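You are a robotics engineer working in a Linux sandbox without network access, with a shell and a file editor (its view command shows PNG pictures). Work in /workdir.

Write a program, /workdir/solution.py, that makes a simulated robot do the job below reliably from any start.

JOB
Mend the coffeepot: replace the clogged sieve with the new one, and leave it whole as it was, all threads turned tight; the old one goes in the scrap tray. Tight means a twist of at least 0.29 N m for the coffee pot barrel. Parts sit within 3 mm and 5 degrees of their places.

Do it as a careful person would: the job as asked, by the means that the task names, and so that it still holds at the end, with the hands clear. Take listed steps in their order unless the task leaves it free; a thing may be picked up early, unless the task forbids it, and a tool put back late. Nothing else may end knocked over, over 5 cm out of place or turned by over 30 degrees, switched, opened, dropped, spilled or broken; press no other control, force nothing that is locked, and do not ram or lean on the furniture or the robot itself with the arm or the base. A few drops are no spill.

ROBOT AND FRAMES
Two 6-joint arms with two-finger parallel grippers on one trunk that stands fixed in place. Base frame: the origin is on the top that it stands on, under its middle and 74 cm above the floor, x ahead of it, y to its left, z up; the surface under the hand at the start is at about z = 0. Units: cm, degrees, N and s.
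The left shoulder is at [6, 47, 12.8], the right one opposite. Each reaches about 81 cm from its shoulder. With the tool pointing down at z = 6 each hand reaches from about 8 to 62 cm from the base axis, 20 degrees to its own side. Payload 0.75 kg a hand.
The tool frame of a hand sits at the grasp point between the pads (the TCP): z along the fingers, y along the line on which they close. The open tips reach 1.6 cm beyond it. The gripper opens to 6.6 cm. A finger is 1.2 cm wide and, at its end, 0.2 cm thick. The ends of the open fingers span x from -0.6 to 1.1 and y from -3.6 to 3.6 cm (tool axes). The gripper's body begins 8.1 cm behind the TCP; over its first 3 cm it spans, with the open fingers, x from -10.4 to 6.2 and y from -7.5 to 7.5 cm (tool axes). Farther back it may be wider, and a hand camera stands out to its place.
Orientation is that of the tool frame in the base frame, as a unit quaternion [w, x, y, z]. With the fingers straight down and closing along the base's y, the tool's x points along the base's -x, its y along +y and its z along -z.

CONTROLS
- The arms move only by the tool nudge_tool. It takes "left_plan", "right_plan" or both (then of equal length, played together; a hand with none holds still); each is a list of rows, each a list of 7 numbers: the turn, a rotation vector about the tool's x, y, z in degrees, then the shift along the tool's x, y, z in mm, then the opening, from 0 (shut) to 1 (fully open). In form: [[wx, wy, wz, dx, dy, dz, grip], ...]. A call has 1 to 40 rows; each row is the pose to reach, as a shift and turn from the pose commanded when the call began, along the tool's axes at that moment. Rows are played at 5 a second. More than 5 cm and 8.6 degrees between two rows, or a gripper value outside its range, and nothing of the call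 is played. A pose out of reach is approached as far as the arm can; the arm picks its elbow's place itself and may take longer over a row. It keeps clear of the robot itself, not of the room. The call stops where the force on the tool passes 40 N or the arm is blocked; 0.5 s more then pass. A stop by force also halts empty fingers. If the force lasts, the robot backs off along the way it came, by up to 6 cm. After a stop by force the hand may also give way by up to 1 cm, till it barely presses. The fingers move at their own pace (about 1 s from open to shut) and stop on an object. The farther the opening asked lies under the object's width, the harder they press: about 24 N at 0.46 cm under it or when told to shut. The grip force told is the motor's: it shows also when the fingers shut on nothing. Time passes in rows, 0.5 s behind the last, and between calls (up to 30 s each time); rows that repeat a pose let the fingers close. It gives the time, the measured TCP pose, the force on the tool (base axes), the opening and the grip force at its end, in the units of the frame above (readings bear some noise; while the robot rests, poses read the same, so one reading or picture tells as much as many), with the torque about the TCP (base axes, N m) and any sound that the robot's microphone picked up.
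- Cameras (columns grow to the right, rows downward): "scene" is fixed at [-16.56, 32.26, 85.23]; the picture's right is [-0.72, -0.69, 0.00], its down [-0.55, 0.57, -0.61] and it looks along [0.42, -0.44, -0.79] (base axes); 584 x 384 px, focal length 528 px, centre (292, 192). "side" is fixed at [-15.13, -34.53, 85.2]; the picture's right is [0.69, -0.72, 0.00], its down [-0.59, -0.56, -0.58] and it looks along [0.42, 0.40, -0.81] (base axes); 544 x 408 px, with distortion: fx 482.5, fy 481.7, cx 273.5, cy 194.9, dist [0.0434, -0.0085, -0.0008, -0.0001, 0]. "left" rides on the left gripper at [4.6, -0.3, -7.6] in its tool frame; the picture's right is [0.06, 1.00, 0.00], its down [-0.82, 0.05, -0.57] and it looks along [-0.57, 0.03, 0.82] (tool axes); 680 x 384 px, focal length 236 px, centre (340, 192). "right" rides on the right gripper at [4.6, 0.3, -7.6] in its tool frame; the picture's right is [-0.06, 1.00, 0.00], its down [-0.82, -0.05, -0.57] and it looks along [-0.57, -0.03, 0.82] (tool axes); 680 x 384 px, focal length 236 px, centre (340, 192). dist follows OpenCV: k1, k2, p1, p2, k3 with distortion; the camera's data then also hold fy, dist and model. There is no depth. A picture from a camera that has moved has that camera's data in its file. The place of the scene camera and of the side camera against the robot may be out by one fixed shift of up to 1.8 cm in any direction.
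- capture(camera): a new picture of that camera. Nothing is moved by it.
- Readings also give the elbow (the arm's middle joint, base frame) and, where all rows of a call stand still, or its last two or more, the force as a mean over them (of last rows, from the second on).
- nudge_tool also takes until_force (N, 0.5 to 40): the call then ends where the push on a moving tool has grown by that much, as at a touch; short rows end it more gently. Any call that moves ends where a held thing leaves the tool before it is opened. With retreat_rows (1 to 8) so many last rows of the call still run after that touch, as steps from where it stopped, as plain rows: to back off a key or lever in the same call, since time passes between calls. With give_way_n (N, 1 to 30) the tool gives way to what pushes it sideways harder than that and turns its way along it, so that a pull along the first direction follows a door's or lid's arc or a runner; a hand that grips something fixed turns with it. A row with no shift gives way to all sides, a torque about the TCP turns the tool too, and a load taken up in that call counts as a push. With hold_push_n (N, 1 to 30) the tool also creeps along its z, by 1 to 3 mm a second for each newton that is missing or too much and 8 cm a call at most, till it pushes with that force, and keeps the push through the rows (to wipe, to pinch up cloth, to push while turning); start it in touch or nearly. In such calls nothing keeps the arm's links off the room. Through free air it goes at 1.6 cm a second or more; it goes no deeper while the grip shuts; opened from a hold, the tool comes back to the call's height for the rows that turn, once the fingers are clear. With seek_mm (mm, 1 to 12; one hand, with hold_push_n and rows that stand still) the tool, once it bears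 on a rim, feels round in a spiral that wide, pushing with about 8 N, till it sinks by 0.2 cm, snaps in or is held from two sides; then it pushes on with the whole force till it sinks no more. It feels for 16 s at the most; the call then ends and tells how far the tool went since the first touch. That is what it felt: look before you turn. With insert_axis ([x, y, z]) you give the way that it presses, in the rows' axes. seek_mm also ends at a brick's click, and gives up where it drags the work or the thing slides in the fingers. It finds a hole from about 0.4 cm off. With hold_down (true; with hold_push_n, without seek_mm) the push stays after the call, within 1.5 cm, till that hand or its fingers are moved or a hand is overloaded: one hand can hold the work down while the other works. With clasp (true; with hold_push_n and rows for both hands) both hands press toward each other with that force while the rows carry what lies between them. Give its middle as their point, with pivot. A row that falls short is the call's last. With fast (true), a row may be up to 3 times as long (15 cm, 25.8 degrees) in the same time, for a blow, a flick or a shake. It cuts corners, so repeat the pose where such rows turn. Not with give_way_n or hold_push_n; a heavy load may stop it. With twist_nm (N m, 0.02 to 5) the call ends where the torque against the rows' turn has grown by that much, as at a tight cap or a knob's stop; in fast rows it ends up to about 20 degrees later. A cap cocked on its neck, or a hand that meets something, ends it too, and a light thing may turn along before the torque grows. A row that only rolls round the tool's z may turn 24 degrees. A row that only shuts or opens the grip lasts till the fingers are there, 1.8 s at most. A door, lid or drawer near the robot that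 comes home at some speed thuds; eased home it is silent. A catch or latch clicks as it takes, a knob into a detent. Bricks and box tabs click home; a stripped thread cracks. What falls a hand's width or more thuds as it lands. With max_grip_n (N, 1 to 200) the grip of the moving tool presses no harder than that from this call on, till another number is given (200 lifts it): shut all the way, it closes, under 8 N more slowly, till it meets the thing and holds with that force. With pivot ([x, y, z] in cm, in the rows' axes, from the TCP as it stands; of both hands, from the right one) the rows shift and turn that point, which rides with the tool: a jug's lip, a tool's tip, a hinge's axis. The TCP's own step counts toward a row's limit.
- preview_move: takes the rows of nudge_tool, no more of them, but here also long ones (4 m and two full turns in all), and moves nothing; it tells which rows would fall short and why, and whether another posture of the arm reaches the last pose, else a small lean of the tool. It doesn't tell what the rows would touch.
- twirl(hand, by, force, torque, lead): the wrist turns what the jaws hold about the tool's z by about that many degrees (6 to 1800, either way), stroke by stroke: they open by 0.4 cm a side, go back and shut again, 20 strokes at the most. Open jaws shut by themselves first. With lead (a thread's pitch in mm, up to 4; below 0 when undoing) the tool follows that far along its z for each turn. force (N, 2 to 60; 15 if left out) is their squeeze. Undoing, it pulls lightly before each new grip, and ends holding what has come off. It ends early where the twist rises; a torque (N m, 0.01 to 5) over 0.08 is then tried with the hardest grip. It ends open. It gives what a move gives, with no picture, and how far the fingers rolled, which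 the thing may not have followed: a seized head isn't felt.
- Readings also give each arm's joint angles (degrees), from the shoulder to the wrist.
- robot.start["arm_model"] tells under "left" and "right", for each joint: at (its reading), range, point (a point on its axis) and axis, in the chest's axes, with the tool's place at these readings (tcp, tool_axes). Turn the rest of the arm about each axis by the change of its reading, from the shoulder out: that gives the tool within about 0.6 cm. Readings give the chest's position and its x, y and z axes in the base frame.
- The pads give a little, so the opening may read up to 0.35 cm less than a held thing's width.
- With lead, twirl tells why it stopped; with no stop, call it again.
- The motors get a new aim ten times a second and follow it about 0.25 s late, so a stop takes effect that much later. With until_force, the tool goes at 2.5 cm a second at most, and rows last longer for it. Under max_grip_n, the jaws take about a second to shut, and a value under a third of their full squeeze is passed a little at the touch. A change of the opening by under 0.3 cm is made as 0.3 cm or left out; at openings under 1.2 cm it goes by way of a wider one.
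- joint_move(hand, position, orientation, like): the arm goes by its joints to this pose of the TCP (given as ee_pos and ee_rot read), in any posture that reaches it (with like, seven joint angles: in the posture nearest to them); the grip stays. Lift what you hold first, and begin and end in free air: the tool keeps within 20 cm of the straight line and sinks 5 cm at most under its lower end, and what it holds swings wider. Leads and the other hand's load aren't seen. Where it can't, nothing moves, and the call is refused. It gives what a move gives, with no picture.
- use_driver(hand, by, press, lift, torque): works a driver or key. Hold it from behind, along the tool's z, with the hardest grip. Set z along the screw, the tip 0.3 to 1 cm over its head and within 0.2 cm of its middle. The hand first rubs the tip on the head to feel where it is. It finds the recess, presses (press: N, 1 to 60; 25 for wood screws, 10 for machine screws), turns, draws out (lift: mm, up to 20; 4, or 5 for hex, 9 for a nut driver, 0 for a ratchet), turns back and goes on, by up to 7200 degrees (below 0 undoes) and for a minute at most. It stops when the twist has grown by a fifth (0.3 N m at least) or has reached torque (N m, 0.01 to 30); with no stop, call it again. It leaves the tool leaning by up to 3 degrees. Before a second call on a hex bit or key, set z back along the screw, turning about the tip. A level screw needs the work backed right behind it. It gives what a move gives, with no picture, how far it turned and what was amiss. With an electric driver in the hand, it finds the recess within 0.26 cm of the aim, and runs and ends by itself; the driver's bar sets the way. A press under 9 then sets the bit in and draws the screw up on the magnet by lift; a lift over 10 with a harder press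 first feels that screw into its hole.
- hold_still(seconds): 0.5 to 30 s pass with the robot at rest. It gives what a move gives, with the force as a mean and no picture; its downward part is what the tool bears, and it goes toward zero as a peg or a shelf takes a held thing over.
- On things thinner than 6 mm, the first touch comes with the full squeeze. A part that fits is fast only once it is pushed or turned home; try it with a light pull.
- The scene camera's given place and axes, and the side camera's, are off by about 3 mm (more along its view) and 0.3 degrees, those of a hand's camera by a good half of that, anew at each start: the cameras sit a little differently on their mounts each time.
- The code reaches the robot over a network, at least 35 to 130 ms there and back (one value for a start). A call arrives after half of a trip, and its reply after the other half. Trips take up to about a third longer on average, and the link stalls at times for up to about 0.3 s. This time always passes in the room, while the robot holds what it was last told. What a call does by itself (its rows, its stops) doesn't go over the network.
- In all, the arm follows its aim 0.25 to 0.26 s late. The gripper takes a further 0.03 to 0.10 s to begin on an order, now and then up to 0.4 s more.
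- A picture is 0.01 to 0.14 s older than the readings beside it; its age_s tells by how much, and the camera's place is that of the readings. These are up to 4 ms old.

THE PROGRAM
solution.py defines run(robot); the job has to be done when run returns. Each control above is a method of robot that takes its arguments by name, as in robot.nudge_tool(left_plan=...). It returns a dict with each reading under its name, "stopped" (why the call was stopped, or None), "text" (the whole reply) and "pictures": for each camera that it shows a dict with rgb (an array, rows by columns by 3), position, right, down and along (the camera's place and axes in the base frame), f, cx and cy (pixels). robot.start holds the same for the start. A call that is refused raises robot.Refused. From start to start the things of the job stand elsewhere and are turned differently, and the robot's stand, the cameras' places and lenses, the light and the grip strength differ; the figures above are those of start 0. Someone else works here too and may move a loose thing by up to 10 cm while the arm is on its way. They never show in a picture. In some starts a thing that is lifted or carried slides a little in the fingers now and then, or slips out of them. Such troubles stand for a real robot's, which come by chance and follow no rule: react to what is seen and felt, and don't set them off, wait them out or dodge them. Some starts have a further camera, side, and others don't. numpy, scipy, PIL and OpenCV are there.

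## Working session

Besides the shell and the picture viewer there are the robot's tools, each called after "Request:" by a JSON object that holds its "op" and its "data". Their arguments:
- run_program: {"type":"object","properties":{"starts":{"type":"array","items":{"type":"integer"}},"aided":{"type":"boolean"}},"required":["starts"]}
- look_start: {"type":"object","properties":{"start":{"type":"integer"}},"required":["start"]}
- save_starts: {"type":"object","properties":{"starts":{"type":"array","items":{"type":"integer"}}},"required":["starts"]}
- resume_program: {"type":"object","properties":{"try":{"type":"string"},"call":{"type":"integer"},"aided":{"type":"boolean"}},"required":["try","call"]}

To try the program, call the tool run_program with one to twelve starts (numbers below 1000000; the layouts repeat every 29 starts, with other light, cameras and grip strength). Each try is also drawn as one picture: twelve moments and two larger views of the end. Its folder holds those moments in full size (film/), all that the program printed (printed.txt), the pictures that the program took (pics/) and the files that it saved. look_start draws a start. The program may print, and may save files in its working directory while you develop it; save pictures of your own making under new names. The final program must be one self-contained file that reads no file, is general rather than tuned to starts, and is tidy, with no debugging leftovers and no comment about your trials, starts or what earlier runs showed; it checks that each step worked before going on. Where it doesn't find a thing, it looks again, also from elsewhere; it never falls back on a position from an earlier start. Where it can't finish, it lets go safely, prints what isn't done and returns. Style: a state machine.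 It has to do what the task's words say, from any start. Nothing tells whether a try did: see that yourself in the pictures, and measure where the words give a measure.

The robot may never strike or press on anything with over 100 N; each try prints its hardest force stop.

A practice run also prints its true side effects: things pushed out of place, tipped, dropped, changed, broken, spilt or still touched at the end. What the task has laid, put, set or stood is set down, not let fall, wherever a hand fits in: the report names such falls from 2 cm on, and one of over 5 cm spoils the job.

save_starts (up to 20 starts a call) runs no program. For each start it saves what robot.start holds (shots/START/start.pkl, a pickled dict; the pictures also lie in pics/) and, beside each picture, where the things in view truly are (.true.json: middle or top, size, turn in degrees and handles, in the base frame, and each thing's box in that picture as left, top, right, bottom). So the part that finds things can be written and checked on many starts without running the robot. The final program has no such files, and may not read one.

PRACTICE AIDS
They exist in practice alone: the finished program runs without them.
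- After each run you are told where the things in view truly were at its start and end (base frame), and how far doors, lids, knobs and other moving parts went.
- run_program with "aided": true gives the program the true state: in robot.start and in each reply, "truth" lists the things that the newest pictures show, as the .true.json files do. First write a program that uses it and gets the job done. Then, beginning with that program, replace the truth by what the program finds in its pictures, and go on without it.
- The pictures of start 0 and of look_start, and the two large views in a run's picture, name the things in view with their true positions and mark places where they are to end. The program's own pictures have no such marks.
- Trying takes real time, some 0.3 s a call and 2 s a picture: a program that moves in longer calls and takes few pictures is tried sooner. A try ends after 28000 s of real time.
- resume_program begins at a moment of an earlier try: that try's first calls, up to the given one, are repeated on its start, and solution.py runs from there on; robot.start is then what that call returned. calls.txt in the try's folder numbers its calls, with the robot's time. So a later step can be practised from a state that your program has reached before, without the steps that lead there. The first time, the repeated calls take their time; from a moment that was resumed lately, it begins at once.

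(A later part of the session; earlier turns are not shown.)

```bash
cd /workdir; cat src/20_vision.py; cat src/30_arm.py
```

```text
# ---------------------------------------------------------------- vision

class View:
    """A picture with the place of its camera, as brightness and greyness channels."""

    def __init__(self, picture, origin, axes):
        self.rgb = picture["rgb"]
        self.origin, self.axes = origin, axes
        self.f = picture["f"]
        self.centre = np.array([picture["cx"], picture["cy"]]) - 0.5
        log = np.log(cv2.GaussianBlur(self.rgb.astype(np.float32), (0, 0), 0.7) + 15)
        self.log = log
        self.channels = np.dstack([log.mean(2), log @ np.float32([-0.25, -1.5, 1.75])])
        self.free = np.zeros(self.rgb.shape[:2], np.uint8)
        self.free[3:-3, 3:-3] = 1
        self.slopes = {}

    def project(self, points):
        local = (points - self.origin) @ self.axes
        return local[..., :2] / np.maximum(local[..., 2:], 0.5) * self.f + self.centre

    def on_level(self, pixels, z):
        rays = np.c_[(pixels - self.centre) / self.f, np.ones(len(pixels))] @ self.axes.T
        return self.origin + rays * ((z - self.origin[2]) / np.minimum(rays[:, 2:], -1e-3))

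    def hide(self, points, margin=3):
        hull = cv2.convexHull(np.round(self.project(points)).astype(np.int32))
        cv2.fillConvexPoly(self.free, hull, 0)
        cv2.polylines(self.free, [hull], True, 0, 2 * margin)

    def hide_part(self, shape, foot, axis):
        ring = circle(18) @ swing(UP, axis).T
        self.hide(np.vstack([foot + axis * z + ring * r for r, z, _ in shape.rings]), 2)

    def index(self, pixels):
        height, width = self.free.shape
        return (np.clip(pixels[..., 1] + 0.5, 0, height - 1).astype(int) * width
                + np.clip(pixels[..., 0] + 0.5, 0, width - 1).astype(int))

    def is_free(self, pixels):
        return self.free.ravel()[self.index(pixels)] > 0

    def sample(self, image, pixels):
        return cv2.remap(image, pixels.astype(np.float32), None, cv2.INTER_LINEAR,
                         borderMode=cv2.BORDER_REPLICATE)

    def slope(self, blur):
        """Per pixel: both channels' steps along the columns, then along the rows."""
        if blur not in self.slopes:
            smooth = cv2.GaussianBlur(self.channels, (0, 0), blur)
            rows, columns = np.gradient(smooth, axis=(0, 1))
            self.slopes[blur] = (np.dstack([columns, rows]) * (1 + 1.5 * blur)).reshape(-1, 4)
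        return self.slopes[blur]


def response(steps, kinds):
    """How well outward steps of brightness and greyness suit each kind of edge."""
    bright, grey = steps[..., 0], steps[..., 1]
    return (kinds[..., 0] * bright + kinds[..., 1] * grey
            + kinds[..., 2] * np.abs(bright) + kinds[..., 3] * np.abs(grey))


def rate(view, shape, feet, axis, blur, count=24):
    """Scores many places for a shape at once; they lie within a few cm of each other."""
    middle = feet.mean(0)
    outline = shape.outline(middle, axis, view.origin, count)
    if len(outline.points) < 6:
        return np.zeros(len(feet))
    normals = outline.normals(view, middle)[1].astype(np.float32)
    index = view.index(view.project((feet[:, None] + outline.points).astype(np.float32)))
    slopes = view.slope(blur)[index]
    across = slopes[..., :2] * normals[:, :1] + slopes[..., 2:] * normals[:, 1:]
    along = slopes[..., :2] * normals[:, 1:] - slopes[..., 2:] * normals[:, :1]
    value = response(across, outline.kinds) - 0.7 * response(np.abs(along), np.abs(outline.kinds))
    free = view.free.ravel()[index]
    return (np.tanh(value / 0.15) * free).sum(1) / (0.7 * free.sum(1) + 0.3 * len(normals))


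def grid(middle, reach, step):
    axes = [np.arange(-np.round(r / s), np.round(r / s) + 1) * s for r, s in zip(reach, step)]
    return middle + np.stack(np.meshgrid(*axes), -1).reshape(-1, 3)


class Sighting:
    """Where a shape's foot is, where its axis points and how well its edges were met."""

    def __init__(self, foot, axis, score=0.0, certainty=None):
        self.foot, self.axis, self.score, self.certainty = foot, axis, score, certainty

    def at(self, height):
        return self.foot + self.axis * height

    def leaning(self, by, height, shift=0.0):
        """Turned by a rotation vector about a point on its axis, and shifted."""
        axis = turn(by) @ self.axis
        return Sighting(self.at(height) - axis * height + shift, axis)


def match_edges(view, outline, foot, width):
    """For each outline point: the offset of the best edge along its normal, and its weight."""
    pixels, normals = outline.normals(view, foot)
    offsets = np.arange(-width - 1.5, width + 1.6, 0.5)
    profile = view.sample(view.channels, pixels[:, None] + normals[:, None] * offsets[:, None])
    value = response(profile[:, 4:] - profile[:, :-4], outline.kinds[:, None])
    offsets = offsets[2:-2]
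    best = (value * np.exp(-0.5 * (offsets / width) ** 2))[:, 1:-1].argmax(1) + 1
    before, peak, after = (value[np.arange(len(best)), best + k] for k in (-1, 0, 1))
    shift = np.clip(0.5 * (before - after) / np.minimum(before - 2 * peak + after, -1e-4), -1, 1)
    free = view.is_free(pixels)
    weight = np.clip((peak - 0.03) / 0.12, 0, 1) * free
    return pixels, normals, offsets[best] + 0.5 * shift, weight, free


def refine(view, shape, foot, axis, sigma_z, sigma_tilt, widths=(3, 2, 1.5, 1.5, 1.5)):
    """Fits a shape to the edges near it; height and tilt are held by the given spreads."""
    prior = 1 / np.array([3.0, 3.0, sigma_z, *[np.radians(sigma_tilt)] * 2]) ** 2
    state = np.zeros(5)
    pivot, first_axis, hinges = foot + axis * shape.pivot, axis, swing(UP, axis).T[:2]
    for width in widths:
        outline = shape.outline(foot, axis, view.origin, 96)
        if len(outline.points) < 10:
            return Sighting(foot, axis)
        pixels, normals, offset, weight, free = match_edges(view, outline, foot, width)
        arms = outline.points - axis * shape.pivot
        motions = [*np.eye(3), *(np.cross(hinge, arms) for hinge in hinges)]
        slope = np.stack([((view.project(foot + outline.points + 1e-3 * m) - pixels) * normals).sum(1)
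                          for m in motions], 1) * 1e3
        step = np.zeros(5)
        for _ in range(4):
            close = 1 / (1 + ((offset - slope @ step) / (0.4 * width)) ** 2)
            certainty = slope.T @ (slope * (weight * close)[:, None])
            step = np.linalg.solve(certainty + np.diag(prior),
                                   slope.T @ (weight * close * offset) - prior * state)
        state += step
        axis = turn(np.degrees(state[3:]) @ hinges) @ first_axis
        foot = pivot + state[:3] - axis * shape.pivot
    score = (weight * close).sum() / (0.7 * free.sum() + 0.3 * len(free))
    return Sighting(foot, axis, score, certainty)


def locate(view, shape, foot, axis=UP, reach=1.5, sigma_z=0.3, sigma_tilt=1.0):
    """Finds a shape within `reach` of where it is thought to be, or gives None."""
    distance = np.linalg.norm(foot + axis * shape.pivot - view.origin)
    pixel = distance / view.f
    tiles = grid(foot, [reach - 2 if reach > 3 else 0] * 2 + [0], [4, 4, 1])
    span = 2.0 if reach > 3 else reach
    found = []
    for tile in tiles:
        feet = grid(tile, [span, span, 1.5 * sigma_z], [2.5 * pixel, 2.5 * pixel, 10 * pixel])
        scores = rate(view, shape, feet, axis, 1.3)
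        for _ in range(2):
            best = scores.argmax()
            found.append((scores[best], feet[best]))
            scores[np.linalg.norm((feet - feet[best])[:, :2], axis=1) < 0.5] = -1
    found.sort(key=lambda item: -item[0])
    sightings = []
    for _, place in found[:4]:
        feet = grid(place, [4 * pixel, 4 * pixel, 8 * pixel], [pixel, pixel, 4 * pixel])
        place = feet[rate(view, shape, feet, axis, 0.6).argmax()]
        place = place + (view.origin - place) * (foot[2] - place[2]) / (view.origin[2] - place[2]) * (sigma_z < 0.1)
        sightings.append(refine(view, shape, place, axis, sigma_z, sigma_tilt))
    best = max(sightings, key=lambda s: s.score)
    return best if best.score > 0.2 + 0.03 * min(reach, 3.5) else None


def locate_among(view, shape, guesses, **options):
    """Locates a shape from several guesses, of which the first is the likeliest."""
    found = [(seen.score - 0.04 * (guess is not guesses[0]), seen) for guess in guesses
             if (seen := locate(view, shape, guess.foot, guess.axis, **options))]
    return max(found, key=lambda item: item[0])[1] if found else None


def locate_fallen(view, shape, spot, reach):
    """Locates a part that lies on the table near a spot, whichever way it points."""
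    axes = [turn([0, 0, yaw]) @ turn([0, shape.tilt, 0]) @ UP for yaw in range(0, 360, 12)]
    guesses = [Sighting(flat(spot) + UP * (shape.level + 0.3) - axis * shape.pivot, axis) for axis in axes]
    found = [locate(view, shape, guess.foot, guess.axis, reach, 0.4, 6) for guess in guesses]
    return max(filter(None, found), key=lambda seen: seen.score, default=None)


HANDLE_YAWS = np.arange(-180.0, 180.0, 2.0)


def handle_scores(view, foot):
    """How well the handle shows for each way that it might point."""
    return np.array([rate(view, Handle(yaw), foot[None], UP, 1.3)[0] for yaw in HANDLE_YAWS])


class Ground:
    """The table seen from above, in cells that are wood, the green board, the red tray or else."""

    CELL = 0.4

    def __init__(self, view, middle, z):
        ticks = np.arange(-65, 66) * self.CELL
        self.cells = np.stack(np.meshgrid(middle[0] + ticks, middle[1] + ticks, [z], indexing="ij"), -1)[:, :, 0]
        pixels = view.project(self.cells)
        colour = view.sample(view.log, pixels)
        self.known = view.is_free(pixels) & ((self.cells - view.origin) @ view.axes[:, 2] > 5)
        red, blue = colour[..., 0] - colour[..., 1], colour[..., 2] - colour[..., 1]
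        woody = self.known & (red > 0.08) & (red < 0.5) & (blue < -0.12)
        if woody.any():
            red, blue = red - np.median(red[woody]), blue - np.median(blue[woody])
        self.wood = self.known & (np.abs(red) < 0.17) & (np.abs(blue) < 0.2)
        self.green = self.known & (red < -0.25) & (blue < 0.25)
        self.red = self.known & (red > 0.2)

    def share(self, mask, kernel):
        return cv2.filter2D(mask.astype(np.float32), -1, kernel / kernel.sum(), borderType=cv2.BORDER_CONSTANT)

    def patch(self, half, yaw=None):
        """A disc, or a square turned by `yaw`, as a kernel."""
        ticks = np.arange(-22, 23) * self.CELL
        points = np.stack(np.meshgrid(ticks, ticks, indexing="ij"), -1)
        if yaw is None:
            return np.float32(np.linalg.norm(points, axis=-1) <= half)
        return np.float32(np.abs(points @ turn([0, 0, yaw])[:2, :2]).max(-1) <= half)

    def tray(self):
        """The middle of the red tray, or None."""
        votes = self.red * 1.0 - 0.6 * (self.known & ~self.red)
        fits = np.max([self.share(votes, self.patch(6.0, yaw)) for yaw in range(0, 90, 10)], axis=0)
        return flat(self.cells[fits >= fits.max() - 0.005].mean(0)) if fits.max() > 0.45 else None

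    def is_in_tray(self, spot):
        near = self.known & (np.linalg.norm((self.cells - spot)[..., :2], axis=-1) < 5)
        return near.sum() > 40 and self.red[near].mean() > 0.7

    def level_spots(self):
        """Places where a part can stand wholly on the board or wholly on the bare table."""
        disc = self.patch(4.0)
        on_board, on_table = self.share(self.green, disc) > 0.985, self.share(self.wood, disc) > 0.985
        return np.r_[self.cells[on_board] * [1, 1, 0] + UP * BOARD_TOP, self.cells[on_table] * [1, 1, 0]]


# ---------------------------------------------------------------- the arms

JOINTS = [0, 1, 3, 4, 5, 6]
# Friction lets each joint trail its aim by this much either way; the shoulder also sags (degrees).
BAND = np.array([0.15, 1.1, 0.5, 0.12, 0.22, 0.2])
SAG = np.array([0, -0.45, 0, 0, 0, 0])
OPEN = 6.6
TOUCH = 11.0
FINGER = np.array([[0.9, 0, 1.6], [-0.15, 0, 1.6], [-1.2, 0, -4.5], [2.0, 0, -4.5], [2.0, 3.2, -4.5], [-1.2, 7, -4.5]])


class Trouble(Exception):
    """A step did not work out."""


class Chain:
    """The kinematics of one arm."""

    def __init__(self, model, chest):
        self.rest = np.array(model["at"])[JOINTS]
        self.limits = np.array(model["range"])[JOINTS]
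        self.points = np.array(model["point"])[JOINTS] + chest
        self.axes = unit(np.array(model["axis"])[JOINTS])
        self.tcp = np.array(model["tcp"]) + chest
        self.tool = Rotation.from_matrix(np.array(model["tool_axes"]).T).as_matrix()
        self.shoulder = self.points[1]

    def pose(self, q):
        """The TCP, the tool's axes, and how both change with each joint."""
        rotation, shift, axes, points = np.eye(3), np.zeros(3), [], []
        for joint, axis, point in zip(turn(self.axes * (q - self.rest)[:, None]), self.axes, self.points):
            axes.append(rotation @ axis)
            points.append(rotation @ point + shift)
            shift = shift + rotation @ (point - joint @ point)
            rotation = rotation @ joint
        p = rotation @ self.tcp + shift
        axes = np.array(axes)
        return p, rotation @ self.tool, np.r_[np.radians(np.cross(axes, p - np.array(points)).T), axes.T]

    def solve(self, p, R, q):
        """The joint angles near q for a pose, or for the nearest that the arm reaches."""
        for _ in range(40):
            here, axes, slope = self.pose(q)
            miss = np.r_[p - here, rotvec(R @ axes.T)]
            if np.abs(miss).max() < 1e-3:
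                break
            step = np.linalg.solve(slope.T @ slope + 1e-4 * np.eye(6), slope.T @ miss)
            q = np.clip(q + step / max(1, np.abs(step).max() / 15), *self.limits.T)
        return q


class Arm:
    """One arm with its camera. p and R are the tool's pose, with the known errors taken out."""

    def __init__(self, robot, side):
        self.robot, self.side = robot, side
        self.chain = Chain(robot.start["arm_model"][side], np.array(robot.start["chest position"]))
        self.arms = [self]
        self.offsets, self.hints = np.zeros(6), []
        self.mount = None
        self.read(robot.start)
        self.aim, self.stuck = self.q + SAG, np.zeros(6)
        self.opening = self.width

    def read(self, reply):
        self.reply = reply
        q = np.array(reply[self.side + "_joint angles"])[JOINTS]
        p, R, slope = self.chain.pose(q)
        miss = np.r_[reply[self.side + "_ee_pos"] - p, rotvec(from_quat(reply[self.side + "_ee_rot"]) @ R.T)]
        weights = 0.035 / np.array([0.01, 0.01, 0.01, 0.04, 0.04, 0.04])
        slope = slope * weights[:, None]
        self.q = q + np.linalg.solve(slope.T @ slope + np.eye(6), slope.T @ (miss * weights))
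        self.p, self.R, _ = self.chain.pose(self.q + self.offsets)
        self.width = reply[self.side + "_width"]
        self.force = np.array(reply[self.side + "_ft_force"])
        self.twist = reply[self.side + "_wrist_torque"][2]

    def call(self, control, **arguments):
        reply = getattr(self.robot, control)(**arguments)
        for arm in self.arms:
            arm.read(reply)
        return reply

    def nudge(self, rows, **options):
        """Plays rows. A stop that no option asked for is trouble."""
        plan = [[*map(float, row), min(1.0, self.opening / OPEN)] for row in rows]
        stopped = self.call("nudge_tool", **{self.side + "_plan": plan}, **options)["stopped"]
        if stopped:
            self.aim, self.stuck = self.q + SAG, np.zeros(6)
            if not options:
                raise Trouble(f"the {self.side} arm was stopped: {stopped}")
        return stopped

    def steer(self, aims, **options):
        """Commands a row for each set of joint angles. Tells of a stop."""
        for start in range(0, len(aims), 40):
            origin, axes, _ = self.chain.pose(self.aim)
            poses = [self.chain.pose(aim) for aim in aims[start:start + 40]]
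            self.aim = aims[start:start + 40][-1]
            stopped = self.nudge([[*rotvec(axes.T @ R), *(10 * (p - origin) @ axes)] for p, R, _ in poses], **options)
            if stopped:
                return stopped
        return None

    def play(self, path, step, pace=5.0, **options):
        """Leads the joints along a path, aiming ahead of each by its friction, in rows of at
        most `step` cm and `pace` degrees. Tells of a stop."""
        first, lag = self.q, self.aim - SAG - self.q
        way, mark, aims = np.zeros(6), first.copy(), [self.aim]
        for q in path:
            moving = np.abs(q - mark) > 0.01
            way[moving], mark[moving] = np.sign(q - mark)[moving], q[moving]
            lag = np.where((way != 0) & (way * lag < 0.85 * BAND), 0.85 * way * BAND, lag)
            aims.append(q + SAG + lag + 0.05 * way * (self.stuck * way > 0))
        motions = np.array([self.chain.pose(a)[2] @ (b - a) for a, b in zip(aims, aims[1:])])
        lengths = np.maximum(np.linalg.norm(motions[:, :3], axis=1) / step,
                             np.linalg.norm(motions[:, 3:], axis=1) / pace)
        marks = np.r_[0, np.cumsum(lengths + 1e-6)]
        shares = np.linspace(0, marks[-1], int(np.ceil(marks[-1])) + 1)[1:]
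        stopped = self.steer(np.stack([np.interp(shares, marks, joint) for joint in np.array(aims).T], 1), **options)
        if not stopped:
            moved = (self.q - first) * way > np.clip(0.4 * np.abs(path[-1] - first), 0.08, 0.4)
            self.stuck = np.where(moved, 0, way)
            self.aim = np.where(moved, self.q + SAG + way * BAND, self.aim)
        return stopped

    def ease(self):
        """Takes the pressure off whatever the tool bears on."""
        self.stuck = np.zeros(6)
        self.steer([self.q + SAG + np.clip(self.aim - SAG - self.q, -0.5 * BAND, 0.5 * BAND)])

    def route(self, p, R):
        change = rotvec(R @ self.R.T)
        count = int(np.ceil(max(1, np.linalg.norm(p - self.p) / 1.5, np.linalg.norm(change) / 5)))
        path = [self.q + self.offsets]
        for share in np.arange(1, count + 1) / count:
            path.append(self.chain.solve(self.p + (p - self.p) * share, turn(change * share) @ self.R, path[-1]))
        return np.array(path[1:]) - self.offsets

    def go(self, p, R=None, step=2.0, **options):
        """Moves the tool along a straight line. Tells of a stop."""
        return self.play(self.route(p, self.R if R is None else R), step, **options)

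    def sweep(self, p, R):
        """Moves joint by joint to the posture with the least forearm roll, as is needed
        where the wrist has to bend from one way to the other."""
        postures = [self.chain.solve(p, R, np.r_[self.q[:3], 0, bend, 0]) for bend in (60, -60)]
        goal = min(postures, key=lambda q: abs(q[3])) - self.offsets
        self.play(np.linspace(self.q, goal, 21)[1:], 2.0)

    def correction(self, p, R, slack_z):
        """The joint steps toward a pose; a joint is reversed only where that is worth its backlash."""
        slope = self.chain.pose(self.q + self.offsets)[2]
        weights = 1 / np.array([0.03, 0.03, slack_z, 0.5, 0.5, 1.5])
        slope, miss = slope * weights[:, None], weights * np.r_[p - self.p, rotvec(R @ self.R.T)]
        lag = self.aim - SAG - self.q
        least, best = miss @ miss, None
        for choice in range(1, 64):
            used = (choice >> np.arange(6)) & 1 > 0
            steps = np.zeros(6)
            steps[used] = np.linalg.lstsq(slope[:, used], miss, rcond=None)[0]
            backlash = np.maximum(BAND - np.sign(steps) * lag, 0)[used]
            cost = ((slope @ steps - miss) ** 2).sum() + ((backlash / 0.7) ** 2).sum() + 0.1 * used.sum()
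            if cost < least:
                least, best = cost, steps
        return best

    def trim(self, p, R, slack_z=0.15):
        steps = self.correction(p, R, slack_z)
        if steps is not None:
            self.play([self.q + 0.1 * steps, self.q + steps], 0.5)
        return steps is not None

    def settle(self, p, R, within=0.08, slack_z=0.2):
        """Brings the tool to a pose as exactly as the joints allow."""
        if np.linalg.norm(p - self.p) > 1.5 or np.linalg.norm(rotvec(R @ self.R.T)) > 3:
            self.go(p, R, 1.0)
        for _ in range(6):
            near = gap(p, self.p) < within and abs(p[2] - self.p[2]) < slack_z + 0.05
            if near and np.linalg.norm(rotvec(R @ self.R.T)[:2]) < 1.2 or not self.trim(p, R, slack_z):
                break
        if gap(p, self.p) > 0.8:
            raise Trouble(f"the {self.side} hand does not get to where it should")

    def descend(self, p, R, stride=0.35, axis=UP):
        """Comes down an axis to p in short steps, and ends at a touch. Tells how far it stayed above p."""
        for _ in range(int((self.p - p) @ axis / stride) + 6):
            left = (self.p - p) @ axis
            if left < 0.12 or self.force[2] > TOUCH:
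                break
            self.trim(p + axis * max(left - stride, -0.05), R, 0.1)
        return (self.p - p) @ axis

    def roll(self, angle, rise=0.0, pace=15.0, **options):
        """Turns the last joint to `angle` while the tool rises along its own axis."""
        goal = self.chain.solve(self.p - self.R[:, 2] * rise, self.R, self.q + self.offsets) - self.offsets
        goal = np.r_[goal[:5] if rise else self.q[:5], angle]
        return self.play([self.q + (goal - self.q) * share for share in (0.1, 1)], 2.0, pace, **options)

    def reaches(self, p, R):
        q = self.chain.solve(p, R, self.q + self.offsets)
        here, axes, _ = self.chain.pose(q)
        return np.linalg.norm(here - p) < 0.1 and np.linalg.norm(rotvec(R @ axes.T)) < 0.5 and q[2] > 14

    def outward(self, point):
        """The yaw in which the hand faces away from its shoulder."""
        return bearing(point - self.chain.shoulder)

    def grip(self, opening, **options):
        self.opening = opening
        self.nudge(np.zeros((2, 6)), **options)

    def calibrate_camera(self):
        """Finds how the camera sits on the hand from where it sees the fingertips."""
        self.call("hold_still", seconds=0.5)
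        picture = self.robot.capture(camera=self.side)["pictures"][self.side]
        p, R, _ = self.chain.pose(self.q)
        axes = Rotation.from_matrix(np.stack([picture[k] for k in ("right", "down", "along")], 1)).as_matrix()
        view, tips = View(picture, (picture["position"] - p) @ R, R.T @ axes), Fingertips(self.width)
        shifts = grid(np.zeros(3), [0.6, 0.6, 0.6], [0.06, 0.06, 0.15])
        fit = refine(view, tips, shifts[rate(view, tips, shifts, UP, 1.0).argmax()], UP, 1.0, 0.01)
        self.mount = (view.origin - fit.foot * (fit.score > 0.45), view.axes)
        return fit.score > 0.45

    def look(self):
        self.call("hold_still", seconds=0.5)
        picture = self.robot.capture(camera=self.side)["pictures"][self.side]
        view = View(picture, self.p + self.R @ self.mount[0], self.R @ self.mount[1])
        for side in (-1, 1):
            view.hide(self.p + ((FINGER + [0, self.width / 2, 0]) * [1, side, 1]) @ self.R.T)
        return view

    def learn(self, sighting, shape, landmark):
        """Takes a sighting of a thing that stands upright on the table as a hint of the joints'
        offsets, and returns it as it is with them. Sightings of one landmark share its place."""
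        spread = np.linalg.inv(sighting.certainty / 4 + 0.1 * np.eye(5))
        spread += np.diag([0.12, 0.12, 0.15, 0.008, 0.008]) ** 2
        foot, axis = (sighting.foot - self.p) @ self.R, sighting.axis @ self.R
        self.hints.append((self.q, foot + axis * shape.pivot, axis, shape.pivot, np.linalg.inv(spread), landmark))
        landmarks = list(dict.fromkeys(hint[-1] for hint in self.hints))
        state = np.r_[self.offsets, np.zeros(2 * len(landmarks))]
        for attempt in range(4):
            prior = np.r_[np.full(6, 1 / 2.5 ** 2), np.zeros(2 * len(landmarks))]
            normal, pull = np.diag(prior), -prior * state
            for q, point, direction, height, certainty, name in self.hints:
                p, R, slope = self.chain.pose(q + state[:6])
                arm, up, slot = R @ point, R @ direction, 6 + 2 * landmarks.index(name)
                miss = np.r_[p + arm - [*state[slot:slot + 2], height], -up[1], up[0]]
                rows, spin = np.zeros((5, len(state))), np.radians(slope[3:])
                rows[:, :6] = np.r_[slope[:3] + np.cross(spin.T, arm).T, spin[:2]]
                rows[:2, slot:slot + 2] = -np.eye(2)
                weight = certainty / (1 + (attempt > 0) * (miss @ certainty @ miss) / 10)
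                normal, pull = normal + rows.T @ weight @ rows, pull - rows.T @ weight @ miss
            state += np.linalg.solve(normal, pull)
        self.offsets = state[:6]
        self.read(self.reply)
        return Sighting(self.p + self.R @ foot, self.R @ axis, sighting.score, sighting.certainty)
```

```bash
cd /workdir; cat src/40_job.py
```

```text
# ---------------------------------------------------------------- the job

# Both hands reach the pot from above at this spot, and the right one its handle.
WORK_SPOT = np.array([22.5, 2.0, 0.0])
WORK_HANDLE = -108.0
WORK_DEPTH = 46.0
CRUISE = 23.0
CLEARANCE = 3.5
PAD = 0.35
THREAD = 720.0
PITCH = 0.3
STROKE = 160.0
TIGHT = 0.5
TRIES = 4
HAND = np.array([[x, y, -8.1] for x in np.linspace(-10.4, 6.2, 7) for y in np.linspace(-7.5, 7.5, 7)]
                + [[x, side * y, z] for side in (-1, 1) for x, y, z in ((0, 3.6, 1.6), (0, 5, -1.5), (0, 7, -4.5))]
                + [[6, 0, -6.5]])


class State(Enum):
    SURVEY = "find the pot and the scrap tray"
    FETCH_POT = "bring the pot within reach of both hands"
    FIND_SIEVE = "find the new sieve"
    LID_OFF = "take the lid off"
    TAMPER_OUT = "take the tamper out"
    BARREL_OFF = "unscrew the barrel"
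    SCRAP_SIEVE = "put the clogged sieve in the scrap tray"
    SIEVE_IN = "put the new sieve in"
    BARREL_ON = "set the barrel on"
    TIGHTEN = "turn the barrel tight"
    TAMPER_IN = "put the tamper in"
    LID_ON = "put the lid on"
    RETURN_POT = "stand the pot back in its place"
    DONE = "done"


ORDER = list(State)


class Place(Enum):
    POT = auto()
    HAND = auto()
    LOOSE = auto()
    LOST = auto()


class Part:
    """A part that is handled. Its height and grip count from its foot. In the pot, the foot rests at
    `seat`, enters its bore at `rim`, and is above all that lies under it at `clear`."""

    def __init__(self, name, shape, arm, height, grip, width, opening, seat, rim, clear):
        self.name, self.shape, self.arm = name, shape, arm
        self.height, self.grip, self.width, self.opening = height, grip, width, opening
        self.seat, self.rim, self.clear = seat, rim, clear
        self.place = Place.POT
        self.last_seen = self.in_hand = self.spot = None

    def held(self):
        return Sighting(self.arm.p + self.arm.R @ self.in_hand.foot, self.arm.R @ self.in_hand.axis)

    def upright_at(self, foot):
        """The tool's pose that holds the part upright with its foot at a place."""
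        R = tool_axes(self.arm.outward(foot))
        R = swing(R @ self.in_hand.axis, UP) @ R
        return foot - R @ self.in_hand.foot, R

    def has_slipped_out(self):
        if self.place is Place.HAND and self.arm.width < self.width - 0.5:
            self.place, self.last_seen = Place.LOST, self.held()
        return self.place is Place.LOST

    def check_held(self):
        if self.has_slipped_out():
            raise Trouble(f"the {self.name} slipped out of the fingers")


class Job:
    def __init__(self, robot):
        left, right = self.left, self.right = Arm(robot, "left"), Arm(robot, "right")
        left.arms = right.arms = [left, right]
        self.lid = Part("lid", LID, left, 4.6, 4.75, 1.9, 4.4, 14.2, 14.8, 16.5)
        self.tamper = Part("tamper", TAMPER, left, 7.9, 7.0, 1.9, 3.3, 8.6, 14.8, 14.8)
        self.barrel = Part("barrel", LONE_BARREL, left, 6.2, 5.1, 5.9, OPEN, 9.2, 9.5, 11.4)
        self.old = Part("clogged sieve", CLOGGED_SIEVE, right, 3.1, 2.5, 1.0, 3.0, 8.3, 9.5, 9.5)
        self.new = Part("new sieve", SIEVE, left, 3.1, 2.5, 1.0, 3.0, 8.3, 9.5, 9.5)
        self.new.place = Place.LOST
        self.parts = [self.lid, self.tamper, self.barrel, self.old, self.new]
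        self.pot = self.handle = self.home = self.tray = None
        self.engaged = THREAD
        self.at_handle = False
        self.landmark = 0

    # -------- moving about

    def travel(self, arm, p, R, height=CRUISE):
        """Up, over and down, once the other hand is out of the way."""
        other = self.right if arm is self.left else self.left
        if other is self.left or not self.at_handle:
            self.rest(other)
        self.pass_over(arm, p, R, height)

    def pass_over(self, arm, p, R, height):
        if arm is self.right and self.at_handle:
            self.release_handle()
        if abs(arm.q[5]) > 100:
            arm.go(flat(arm.p) + UP * max(arm.p[2], min(height, arm.p[2] + 5)))
            arm.roll(0.0)
        if gap(p, arm.p) > 3:
            if arm.p[2] < height - 1:
                arm.go(flat(arm.p) + UP * height)
            if p[2] < height - 1:
                arm.go(flat(p) + UP * height, R)
        arm.go(p, R)

    def resting_pose(self, arm):
        spot = np.array([20.0, 27.0 if arm is self.left else -27.0, 26.0])
        return spot, tool_axes(arm.outward(spot))

    def rest(self, arm):
        p, R = self.resting_pose(arm)
        if np.linalg.norm(arm.p - p) > 3:
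            self.pass_over(arm, p, R, CRUISE)

    def regard(self, arm, point, distance, swerve=0.0, pitch=0.0):
        """Looks at a point from `distance` before the fingers, leaning the hand as reach demands."""
        if arm is self.right and self.at_handle:
            self.release_handle()
        for lift in range(int(pitch), 65, 5):
            R = tool_axes(arm.outward(point) + swerve, lift)
            if arm.reaches(point - R[:, 2] * distance, R):
                break
        p = point - R[:, 2] * distance
        self.travel(arm, p, R, max(p[2], CRUISE) if gap(p, arm.p) > 12 or arm.p[2] < 20 else p[2])
        return arm.look()

    def obstacles(self, but=None):
        """Upright cylinders that the hands keep clear of (middle, radius, top): the robot's
        stand, the pot with spout and handle, and the loose parts."""
        found = [(np.zeros(3), 6.0, 5.0), (np.zeros(3), 3.0, 99.0),
                 (self.pot, 8.7, 10.0), (self.pot, 3.3, 18.8 if self.barrel.place is Place.POT else 11.5)]
        return found + [(part.last_seen.foot, 3.1, part.last_seen.foot[2] + part.height)
                        for part in self.parts if part.place is Place.LOOSE and part is not but]

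    def clearance(self, p, R, but=None):
        points = p + HAND @ R.T
        return min(WORK_DEPTH - points[:, 0].max(), *(
            np.maximum(np.linalg.norm((points - middle)[:, :2], axis=1) - radius, points[:, 2] - top).min()
            for middle, radius, top in self.obstacles(but)))

    # -------- finding the pot

    def seat_of(self, part):
        return part.seat - (PITCH * np.clip(self.engaged, 0, THREAD) / 360 if part is self.barrel else 0)

    def pot_shape(self):
        if self.barrel.place is not Place.POT:
            return JUG
        shape = JUG.topped(BARREL, self.seat_of(self.barrel))
        return shape.topped(LID, self.lid.seat) if self.lid.place is Place.POT else shape

    def search_pot(self, arm):
        shape = self.pot_shape()
        spots = [np.array([x, y, 0.0]) for y in (1, -7, 9) for x in (25, 17, 34)]
        for spot in spots if self.pot is None else [self.pot] + spots:
            view = self.regard(arm, spot + UP * 12, 19, pitch=15)
            seen = locate(view, shape, spot, reach=14, sigma_z=1.0, sigma_tilt=4)
            if seen:
                top = flat(seen.at(shape.pivot)) + UP * shape.pivot
                view = self.regard(arm, flat(top) + UP * 16, 9, pitch=15)
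                seen = locate(view, shape, top - seen.axis * shape.pivot, seen.axis, 2.5, sigma_z=1.0, sigma_tilt=4)
            if seen:
                self.landmark += 1
                return self.learn_from_pot(arm, seen), view
        raise Trouble("the pot is not to be seen")

    def learn_from_pot(self, arm, seen):
        seen = arm.learn(seen, self.pot_shape(), self.landmark)
        self.pot = flat(seen.at(self.pot_shape().pivot))
        return seen

    def sight_pot(self, view, reach):
        """The pot in a picture from nearby, or None if it is not where it was."""
        seen = locate(view, self.pot_shape(), self.pot, reach=reach, sigma_z=0.4, sigma_tilt=2.5)
        if seen:
            self.pot = flat(seen.at(self.pot_shape().pivot))
        return seen

    def approach_pot(self, arm, height, distance, swerve=0.0, pitch=0.0, aside=0.0):
        """Brings the hand's camera before the pot and sights it, searching if it has been moved."""
        for _ in range(2):
            view = self.regard(arm, self.pot + UP * height + aside, distance, swerve, pitch)
            seen = self.sight_pot(view, 3.0)
            if seen:
                return seen, view
            self.search_pot(arm)
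        raise Trouble("the pot does not show from nearby")

    def get_bearings(self, arm):
        """Views the pot from several sides to learn the arm's errors; returns the handle's scores."""
        for _ in range(3):
            if arm.calibrate_camera():
                break
            arm.go(arm.p + [-4, 0, 0])
        seen, view = self.search_pot(arm)
        scores = handle_scores(view, seen.foot)
        for swerve, pitch, distance in ((40, 10, 9), (0, 40, 10), (-35, 10, 9), (0, 0, 6.5)):
            seen, view = self.approach_pot(arm, 16, distance, swerve, pitch)
            scores += handle_scores(view, seen.foot)
            self.learn_from_pot(arm, seen)
        return scores

    def find_handle(self, scores=0.0):
        """Adds views with the whole pot in them till one way of the handle stands out."""
        for arm, swerve in ((self.left, 0), (self.right, 0), (self.right, 40), (self.left, -40)):
            aside = heading(arm.outward(self.pot) + swerve) * -6
            seen, view = self.approach_pot(arm, 6, 21, swerve, 15, aside)
            scores = scores + handle_scores(view, seen.foot)
            best = HANDLE_YAWS[scores.argmax()]
            if scores.max() > max(0.6, 2 * scores[np.abs(wrap(HANDLE_YAWS - best)) > 20].max()):
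                self.handle = best
                return
        raise Trouble("the pot's handle is not to be seen")

    # -------- finding the other things

    def search_table(self, part, near):
        """Looks over the table for a part that stands on it, nearest places first."""
        side = 1 if part.arm is self.left else -1
        spots = [np.array([x, side * y, 0.0]) for x in (18, 32) for y in (-4, 10, 22, 34)]
        for spot in [flat(near)] + sorted(spots, key=lambda spot: gap(spot, near)):
            view = self.regard(part.arm, spot, CRUISE + 1)
            for middle, radius, top in self.obstacles(part)[3:]:
                view.hide_part(Turned([(radius, z, ANY_EDGE) for z in (0, top)]), flat(middle), UP)
            seen = locate(view, part.shape, spot + UP * 0.5, reach=14, sigma_z=0.6, sigma_tilt=8)
            if seen:
                view = self.regard(part.arm, seen.at(part.grip), 11)
                seen = locate(view, part.shape, seen.foot, seen.axis, reach=2, sigma_z=0.6, sigma_tilt=8)
            if seen:
                part.place, part.last_seen = Place.LOOSE, seen
                return
        raise Trouble(f"the {part.name} is not to be seen")

    def is_seated(self, part):
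        """Looks whether a part sits straight in the pot, and notes it as lost if not."""
        seat, part.place = self.seat_of(part), Place.POT
        view = self.regard(part.arm, self.pot + UP * (seat + part.grip), 6.5)
        pot = self.sight_pot(view, 2.0)
        shape = BARREL if part is self.barrel else part.shape.within(self.pot_shape(), seat)
        seen = pot and locate(view, part.shape if part is self.lid else shape, pot.at(seat), UP, 0.7, 0.4, 6)
        if seen and gap(seen.at(part.grip), pot.at(seat + part.grip)) < 0.6:
            if lean(seen.axis) < (4.5 if part in (self.lid, self.barrel) else 7.5):
                return True
        part.place, part.last_seen = Place.LOST, Sighting(self.pot + UP * seat, UP)
        return False

    def find(self, part):
        """Looks for a lost part: in the pot, askew on it, then on the table."""
        near = part.last_seen.foot
        if gap(near, self.pot) < 7:
            if self.is_seated(part):
                return
            view = self.regard(part.arm, self.pot + UP * (part.rim + part.grip), 9)
            level = Sighting(self.pot + UP * part.rim, UP)
            guesses = [level] + [level.leaning(heading(way) * 18, 0) for way in range(0, 360, 60)]
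            seen = locate_among(view, part.shape, guesses, reach=2.0, sigma_z=0.6, sigma_tilt=10)
            if seen:
                part.place, part.last_seen = Place.LOOSE, seen
                return
        self.search_table(part, near)

    def find_tray(self):
        spots = [np.array([x, y, 0.0]) for y in (-21, -13, -30) for x in (24, 15, 33)]
        for spot in spots if self.tray is None else [self.tray] + spots:
            for _ in range(3):
                view = self.regard(self.right, spot + heading(self.right.outward(spot)) * 3, CRUISE + 1)
                if self.old.place is Place.HAND:
                    view.hide_part(self.old.shape, self.old.held().foot, self.old.held().axis)
                middle = Ground(view, spot, 1.2).tray()
                if middle is None:
                    break
                if gap(middle, spot) < 3:
                    self.tray = middle
                    return self.tray + UP * TRAY_FLOOR
                spot = middle
        raise Trouble("the scrap tray is not to be seen")

    def free_spot(self, part):
        """A level, empty place for a part, with room for the hand."""
        arm = self.left
        for middle in ([24, 27, 0], [15, 22, 0], [32, 24, 0], [24, 35, 0]):
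            middle = np.array(middle, float)
            view = self.regard(arm, middle + heading(arm.outward(middle)) * 3, 30)
            spots = Ground(view, middle, 0.4).level_spots()
            costs = [gap(spot, self.pot) - 8 * spot[2] for spot in spots]
            for spot in spots[np.argsort(costs)]:
                if (24 < gap(spot, arm.chain.shoulder) < 46 and 12 < spot[0] < 35 and gap(spot, self.pot) > 17
                        and all(gap(spot, at) > radius + 6.3 for at, radius, _ in self.obstacles(part))):
                    return spot
        raise Trouble(f"there is no room to put the {part.name} down")

    # -------- handling parts

    def close_on(self, part, seen, R, refresh):
        """Comes down round a part, looking once more just above it, and shuts the fingers."""
        arm, back = part.arm, -R[:, 2]
        aside = R[:, 0] * (0.0 if part is self.barrel else PAD)
        above = 2.3 + part.height - part.grip
        if abs(arm.opening - part.opening) > 0.3:
            arm.grip(part.opening)
        arm.settle(seen.at(part.grip) - aside + back * (above + 0.7), R, 0.25, 0.4)
        seen = refresh(arm.look(), seen)
        if seen is None:
            raise Trouble(f"the {part.name} is no longer where it was")
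        p = seen.at(part.grip) - aside
        if part is self.barrel:
            arm.settle(p + back * above, R, 0.1)
        if arm.descend(p + back * 0.2, R, 0.6 if part is self.barrel else 1.0, back) > 0.6:
            raise Trouble(f"the fingers do not pass the {part.name}")
        arm.settle(p if arm.force[2] < TOUCH else arm.p + back * 0.2, R, 0.12)
        arm.ease()
        arm.grip(0.0)
        if abs(arm.width - part.width) > 0.45:
            raise Trouble(f"the fingers did not get the {part.name}")
< truncated lines 326-360 >
...< 7:
            self.lift_out(part)

    def measure_held(self, part, view):
        """Sees how a part sits in the fingers, where it may have slid or tipped, and masks it out."""
        part.check_held()
        arm = part.arm
        guesses = [part.held().leaning(arm.R[:, 1] * tip, part.grip, arm.R[:, 2] * slide)
                   for slide in (0, 1.2) for tip in (0, -12, 12)]
        seen = locate_among(view, part.shape, guesses, reach=0.7, sigma_z=0.4, sigma_tilt=3)
        if seen:
            part.in_hand = Sighting((seen.foot - arm.p) @ arm.R, seen.axis @ arm.R)
        view.hide_part(part.shape, part.held().foot, part.held().axis)

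    def lift_out(self, part):
        arm, part.place = part.arm, Place.HAND
        start, R, rise = arm.p, arm.R, part.clear + CLEARANCE - part.held().foot[2]
        for share in np.linspace(0, 1, 2 + int(rise / 2.5))[1:] if rise > 0.3 else ():
            arm.go(start + UP * rise * share, R, 0.6)
            part.check_held()

    def let_go(self, part, place):
        arm = part.arm
        arm.ease()
        part.check_held()
        part.place, part.last_seen = place, part.held()
        arm.grip(part.opening)
        arm.go(arm.p - arm.R[:, 2] * (3.5 + part.height - part.grip), step=0.8)

    def set_down(self, part):
        arm = part.arm
        p, R = part.upright_at(part.spot)
        self.travel(arm, p + UP * CLEARANCE, R, max(arm.p[2], 12.5 + part.grip))
        view = arm.look()
        self.measure_held(part, view)
        if part is self.old and not Ground(view, part.spot, 1.2).is_in_tray(part.spot):
            part.spot = None
            raise Trouble("the scrap tray is no longer where it was")
        p, R = part.upright_at(part.spot)
        arm.go(p + UP * 1.2, R, 0.6)
        arm.descend(p - UP * 1.2, R)
        self.let_go(part, Place.LOOSE)
        part.last_seen = Sighting(flat(part.last_seen.foot) + UP * part.spot[2], UP)

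    def stands_at_spot(self, part):
        """Looks whether a loose part stands where it is meant to."""
        if gap(part.last_seen.foot, part.spot) > 2.5:
            return False
        view = part.arm.look() if gap(part.arm.p, part.spot) < 2 else self.regard(part.arm, part.spot, 11)
        seen = locate(view, part.shape, part.last_seen.foot, reach=1.5, sigma_z=0.4, sigma_tilt=4)
        part.place, part.last_seen = (Place.LOOSE, seen) if seen else (Place.LOST, part.last_seen)
        return seen is not None

    def sight_past(self, part):
        """Finds the pot's mouth from both sides of it, past a held part."""
        arm, lines = part.arm, []
        for side in (6, -6):
            p, R = part.upright_at(self.pot + UP * (part.clear + 3))
            self.travel(arm, p + R[:, 1] * side, R, p[2])
            view = arm.look()
            self.measure_held(part, view)
            seen = self.sight_pot(view, 2.0)
            if seen is None:
                self.search_pot(arm)
                raise Trouble("the pot is no longer where it was")
            lines.append((view.origin, seen.at(part.rim)))
        return crossing(lines)

    def insert(self, part):
        """Lowers a held part on the pot's axis down to its seat."""
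        arm = part.arm
        p, R = part.upright_at(self.sight_past(part) - UP * part.rim)
        arm.go(p + UP * (part.clear + 2.2), R, 1.0)
        arm.settle(p + UP * (part.rim + 0.5), R, 0.06, 0.15)
        for height, stride in ((max(part.rim - 0.6, part.seat), 0.35), (part.seat + 1, 1.0), (part.seat - 0.4, 0.35)):
            arm.descend(p + UP * height, R, stride)
            part.check_held()
        if arm.p[2] - p[2] > part.seat + 0.45:
            self.lift_out(part)
            raise Trouble(f"the {part.name} does not go in")

    # -------- handling the pot

    def carry_pot(self, spot, handle):
        """Takes the whole pot by its barrel and puts it down at a spot, the handle toward `handle`."""
        arm, change = self.left, wrap(handle - self.handle)
        self.rest(self.right)
        self.approach_pot(arm, 14, 11, -change / 2, 40)
        yaw = arm.outward(self.pot) - change / 2
        first, last = tool_axes(yaw, 45), tool_axes(yaw + change, 45)
        if arm.opening < OPEN:
            arm.grip(OPEN)
        arm.settle(self.pot + UP * 12.4 - first[:, 2] * 6, first, 0.2, 0.3)
        seen = self.sight_pot(arm.look(), 1.0)
        if seen is None:
            raise Trouble("the pot is no longer where it was")
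        p = seen.at(12.2) - first[:, 0] * PAD
        arm.settle(p - first[:, 2] * 3.5, first, 0.15, 0.3)
        arm.go(p, first, 0.6)
        arm.grip(0.0)
        if abs(arm.width - self.barrel.width) > 0.45:
            raise Trouble("the fingers did not get the pot")
        in_hand, turned = (self.pot - arm.p) @ arm.R, self.handle - bearing(arm.R[:, 2])
        goal = spot + turn([0, 0, change]) @ (arm.p - self.pot)
        self.landmark += 1
        try:
            arm.go(arm.p + UP * 1.5, first, 0.5)
            arm.go(goal + UP * 1.3, last, 0.8)
            arm.descend(goal - UP * 0.3, last, 0.5)
        finally:
            self.pot, self.handle = flat(arm.p + arm.R @ in_hand), wrap(bearing(arm.R[:, 2]) + turned)
        arm.ease()
        arm.grip(OPEN)
        arm.go(arm.p - arm.R[:, 2] * 9, step=1.0)

    def bring_pot(self, within=4.5):
        """Carries the pot to the work spot if it is elsewhere and its barrel can bear it."""
        askew = wrap(self.handle - WORK_HANDLE)
        astray = gap(self.pot, WORK_SPOT) > within or abs(askew) > 8 + 4 * within
        if astray and self.barrel.place is Place.POT and self.engaged > THREAD / 2:
            self.carry_pot(WORK_SPOT, WORK_HANDLE + np.clip(askew, -10, 10))

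    def hold_handle(self):
        arm = self.right
        swerve = wrap(self.handle + 180 - arm.outward(self.pot))
        _, view = self.approach_pot(arm, 6, 19, np.clip(swerve, -45, 45), 30, heading(self.handle) * 6)
        scores = handle_scores(view, self.pot) * (np.abs(wrap(HANDLE_YAWS - self.handle)) < 30)
        if scores.max() < 0.2:
            self.find_handle()
            raise Trouble("the handle is not where it was")
        self.handle = HANDLE_YAWS[scores.argmax()]
        if abs(wrap(self.handle - WORK_HANDLE)) > 45:
            raise Trouble("the handle is out of the right hand's reach")
        R = tool_axes(self.handle + 180, 58)
        p = self.pot + heading(self.handle) * 7.1 + UP * 6.3
        self.at_handle = True
        arm.sweep(p - R[:, 2] * 7, R)
        arm.grip(3.6)
        arm.settle(p - R[:, 2] * 4, R, 0.25, 0.3)
        seen = locate(arm.look(), Handle(self.handle), self.pot, reach=1.2, sigma_z=0.2, sigma_tilt=0.01)
        if seen:
            arm.settle(p + seen.foot - self.pot, R, 0.12)
            arm.grip(0.0)
        if not 0.8 < arm.width < 1.6:
            raise Trouble("the fingers did not get the handle")

    def release_handle(self):
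        arm, self.at_handle = self.right, False
        arm.grip(3.6)
        if gap(arm.p, self.pot) < 12:
            arm.go(arm.p - arm.R[:, 2] * 7, step=1.0)
        arm.sweep(*self.resting_pose(arm))

    # -------- the thread

    def grasp_thread(self):
        """One hand on the handle, one on the barrel. Returns the TCP's place for no turns engaged."""
        self.hold_handle()
        self.grasp_in_pot(self.barrel)
        return self.barrel.held().at(self.barrel.grip) + UP * (self.barrel.seat - self.seat_of(self.barrel))

    def turn_barrel(self, by, pace, **options):
        """Screws the barrel in by so many degrees, or out. Tells of a stop."""
        arm, before = self.left, self.left.q[5]
        try:
            return arm.roll(before - by, -PITCH * by / 360, pace, **options)
        finally:
            self.engaged += before - arm.q[5]

    def regrip_barrel(self, angle, top):
        arm, sunk = self.left, self.barrel.seat - self.seat_of(self.barrel)
        arm.ease()
        arm.grip(OPEN)
        arm.roll(angle)
        arm.settle(top - UP * sunk, swing(arm.R[:, 2], -UP) @ arm.R, 0.15, 0.25)
        arm.grip(0.0)
        if abs(arm.width - self.barrel.width) > 0.3:
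            raise Trouble("the fingers did not get the barrel again")

    def unscrew(self, top):
        """Turns the held barrel out with a light pull, till it rises and the jug stays down."""
        arm = self.left
        for _ in range(7):
            self.turn_barrel(-min(STROKE - arm.q[5], self.engaged + 90), 8)
            if self.engaged < -40:
                before = arm.p
                arm.go(top + UP * 2.3, step=0.5)
                feet = grid(self.pot + UP, [0.6, 0.6, 2.0], [0.06, 0.06, 0.4])
                if feet[rate(arm.look(), JUG, feet, UP, 0.6, 64).argmax()][2] < 1.0:
                    self.engaged = 0.0
                    return self.lift_out(self.barrel)
                arm.go(before, step=0.4)
                self.engaged = 100.0
            self.regrip_barrel(-STROKE, top)
        raise Trouble("the barrel does not come off")

    def turn_up_to(self, twist):
        """Turns on in small steps. Tells whether the twist came up that far."""
        arm, twists = self.left, []
        while len(twists) < 14 and arm.q[5] > -172:
            arm.steer([arm.aim - [0, 0, 0, 0, 0, 1.5]] * 4)
            twists.append(arm.twist)
            if arm.twist > twist or len(twists) > 6 and arm.twist < 0.2:
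                break
        return max(twists, default=0.0) > 0.85 * twist

    # -------- the states

    def survey(self):
        scores = self.get_bearings(self.right)
        self.find_tray()
        self.find_handle(scores + self.get_bearings(self.left))
        self.home = (self.pot, self.handle)

    def take_off(self, part):
        if part.place is Place.LOST:
            self.find(part)
        if part.place is Place.POT:
            self.bring_pot()
        if part.spot is None:
            part.spot = self.find_tray() if part is self.old else self.free_spot(part)
        if part.place is Place.LOOSE:
            if self.stands_at_spot(part):
                return
            self.pick_up(part)
        if part.place is Place.POT and part is self.barrel:
            self.unscrew(self.grasp_thread())
        elif part.place is Place.POT:
            self.grasp_in_pot(part)
            self.lift_out(part)
        self.set_down(part)
        if not self.stands_at_spot(part):
            raise Trouble(f"the {part.name} does not stand where it was put")

    def put_in(self, part):
        if part.place is Place.LOST:
            self.find(part)
        if part.place is Place.LOOSE:
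            self.bring_pot()
            self.pick_up(part)
        if part.place is Place.HAND:
            self.insert(part)
            self.let_go(part, Place.POT)
        if not self.is_seated(part):
            raise Trouble(f"the {part.name} does not sit straight")

    def tighten(self):
        """Screws the barrel tight. If it binds too early or never, takes it off to set it on anew."""
        if self.barrel.place is not Place.POT:
            return State.BARREL_ON
        arm, top = self.left, self.grasp_thread()
        while self.engaged < THREAD + 400:
            if arm.q[5] < 15 - STROKE:
                self.regrip_barrel(STROKE, top)
            room, brisk = arm.q[5] + STROKE, THREAD - 70 - self.engaged
            by, pace = (min(room, brisk), 8) if brisk > 10 else (min(room, 78), 2)
            if self.turn_barrel(by, pace, twist_nm=0.15) or arm.twist > 0.2:
                early = self.engaged < THREAD - 200
                if self.turn_up_to(0.3 if early else TIGHT):
                    if early:
                        break
                    self.engaged = THREAD
                    self.let_go(self.barrel, Place.POT)
                    return self.release_handle()
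        self.engaged = min(self.engaged, THREAD)
        self.unscrew(top)
        return State.BARREL_ON

    def return_pot(self):
        if gap(self.pot, self.home[0]) > 1.5 or abs(wrap(self.handle - self.home[1])) > 12:
            self.carry_pot(*self.home)
        if not self.is_seated(self.lid):
            return State.LID_ON
        if gap(self.pot, self.home[0]) > 3:
            raise Trouble("the pot does not stand where it was put")
        self.rest(self.left)

    def recover(self):
        """Notes what has left the fingers, and takes empty hands clear of the work."""
        self.left.call("hold_still", seconds=1.0)
        loaded = [part.arm for part in self.parts if not part.has_slipped_out() and part.place is Place.HAND]
        for arm in (self.left, self.right):
            if arm is self.right and self.at_handle:
                self.release_handle()
            elif arm not in loaded:
                arm.ease()
                if arm.opening < 1:
                    arm.grip(min(OPEN, arm.width + 1.5))
                arm.go(arm.p - arm.R[:, 2] * np.clip(CRUISE + 3 - arm.p[2], 0.5, 7), step=1.0)

    def stand_down(self):
        """Puts down whatever is held and takes both hands away."""
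        self.recover()
        for part in self.parts:
            if part.place is Place.HAND:
                if part.spot is None:
                    part.spot = self.free_spot(part)
                self.set_down(part)
        self.rest(self.left)
        self.rest(self.right)

    def step(self, state):
        """Carries out a state and returns the next one."""
        action, *arguments = {
            State.SURVEY: [self.survey],
            State.FETCH_POT: [self.bring_pot, 2.5],
            State.FIND_SIEVE: [self.search_table, self.new, np.array([27.0, 22.0, 0.0])],
            State.LID_OFF: [self.take_off, self.lid],
            State.TAMPER_OUT: [self.take_off, self.tamper],
            State.BARREL_OFF: [self.take_off, self.barrel],
            State.SCRAP_SIEVE: [self.take_off, self.old],
            State.SIEVE_IN: [self.put_in, self.new],
            State.BARREL_ON: [self.put_in, self.barrel],
            State.TIGHTEN: [self.tighten],
            State.TAMPER_IN: [self.put_in, self.tamper],
            State.LID_ON: [self.put_in, self.lid],
            State.RETURN_POT: [self.return_pot],
        }[state]
        return action(*arguments) or ORDER[ORDER.index(state) + 1]


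def run(robot):
    job, state, troubled = Job(robot), State.SURVEY, False
    tries = dict.fromkeys(State, 0)
    while state is not State.DONE and tries[state] < TRIES:
        tries[state] += 1
        try:
            if troubled:
                job.recover()
            state, troubled = job.step(state), False
        except (Trouble, robot.Refused) as trouble:
            print(f"While trying to {state.value}: {trouble}.")
            troubled = True
    if state is not State.DONE:
        try:
            job.stand_down()
        except (Trouble, robot.Refused) as trouble:
            print(f"While trying to let go: {trouble}.")
        print("Not done:", "; ".join(rest.value for rest in ORDER[ORDER.index(state):-1]))
```

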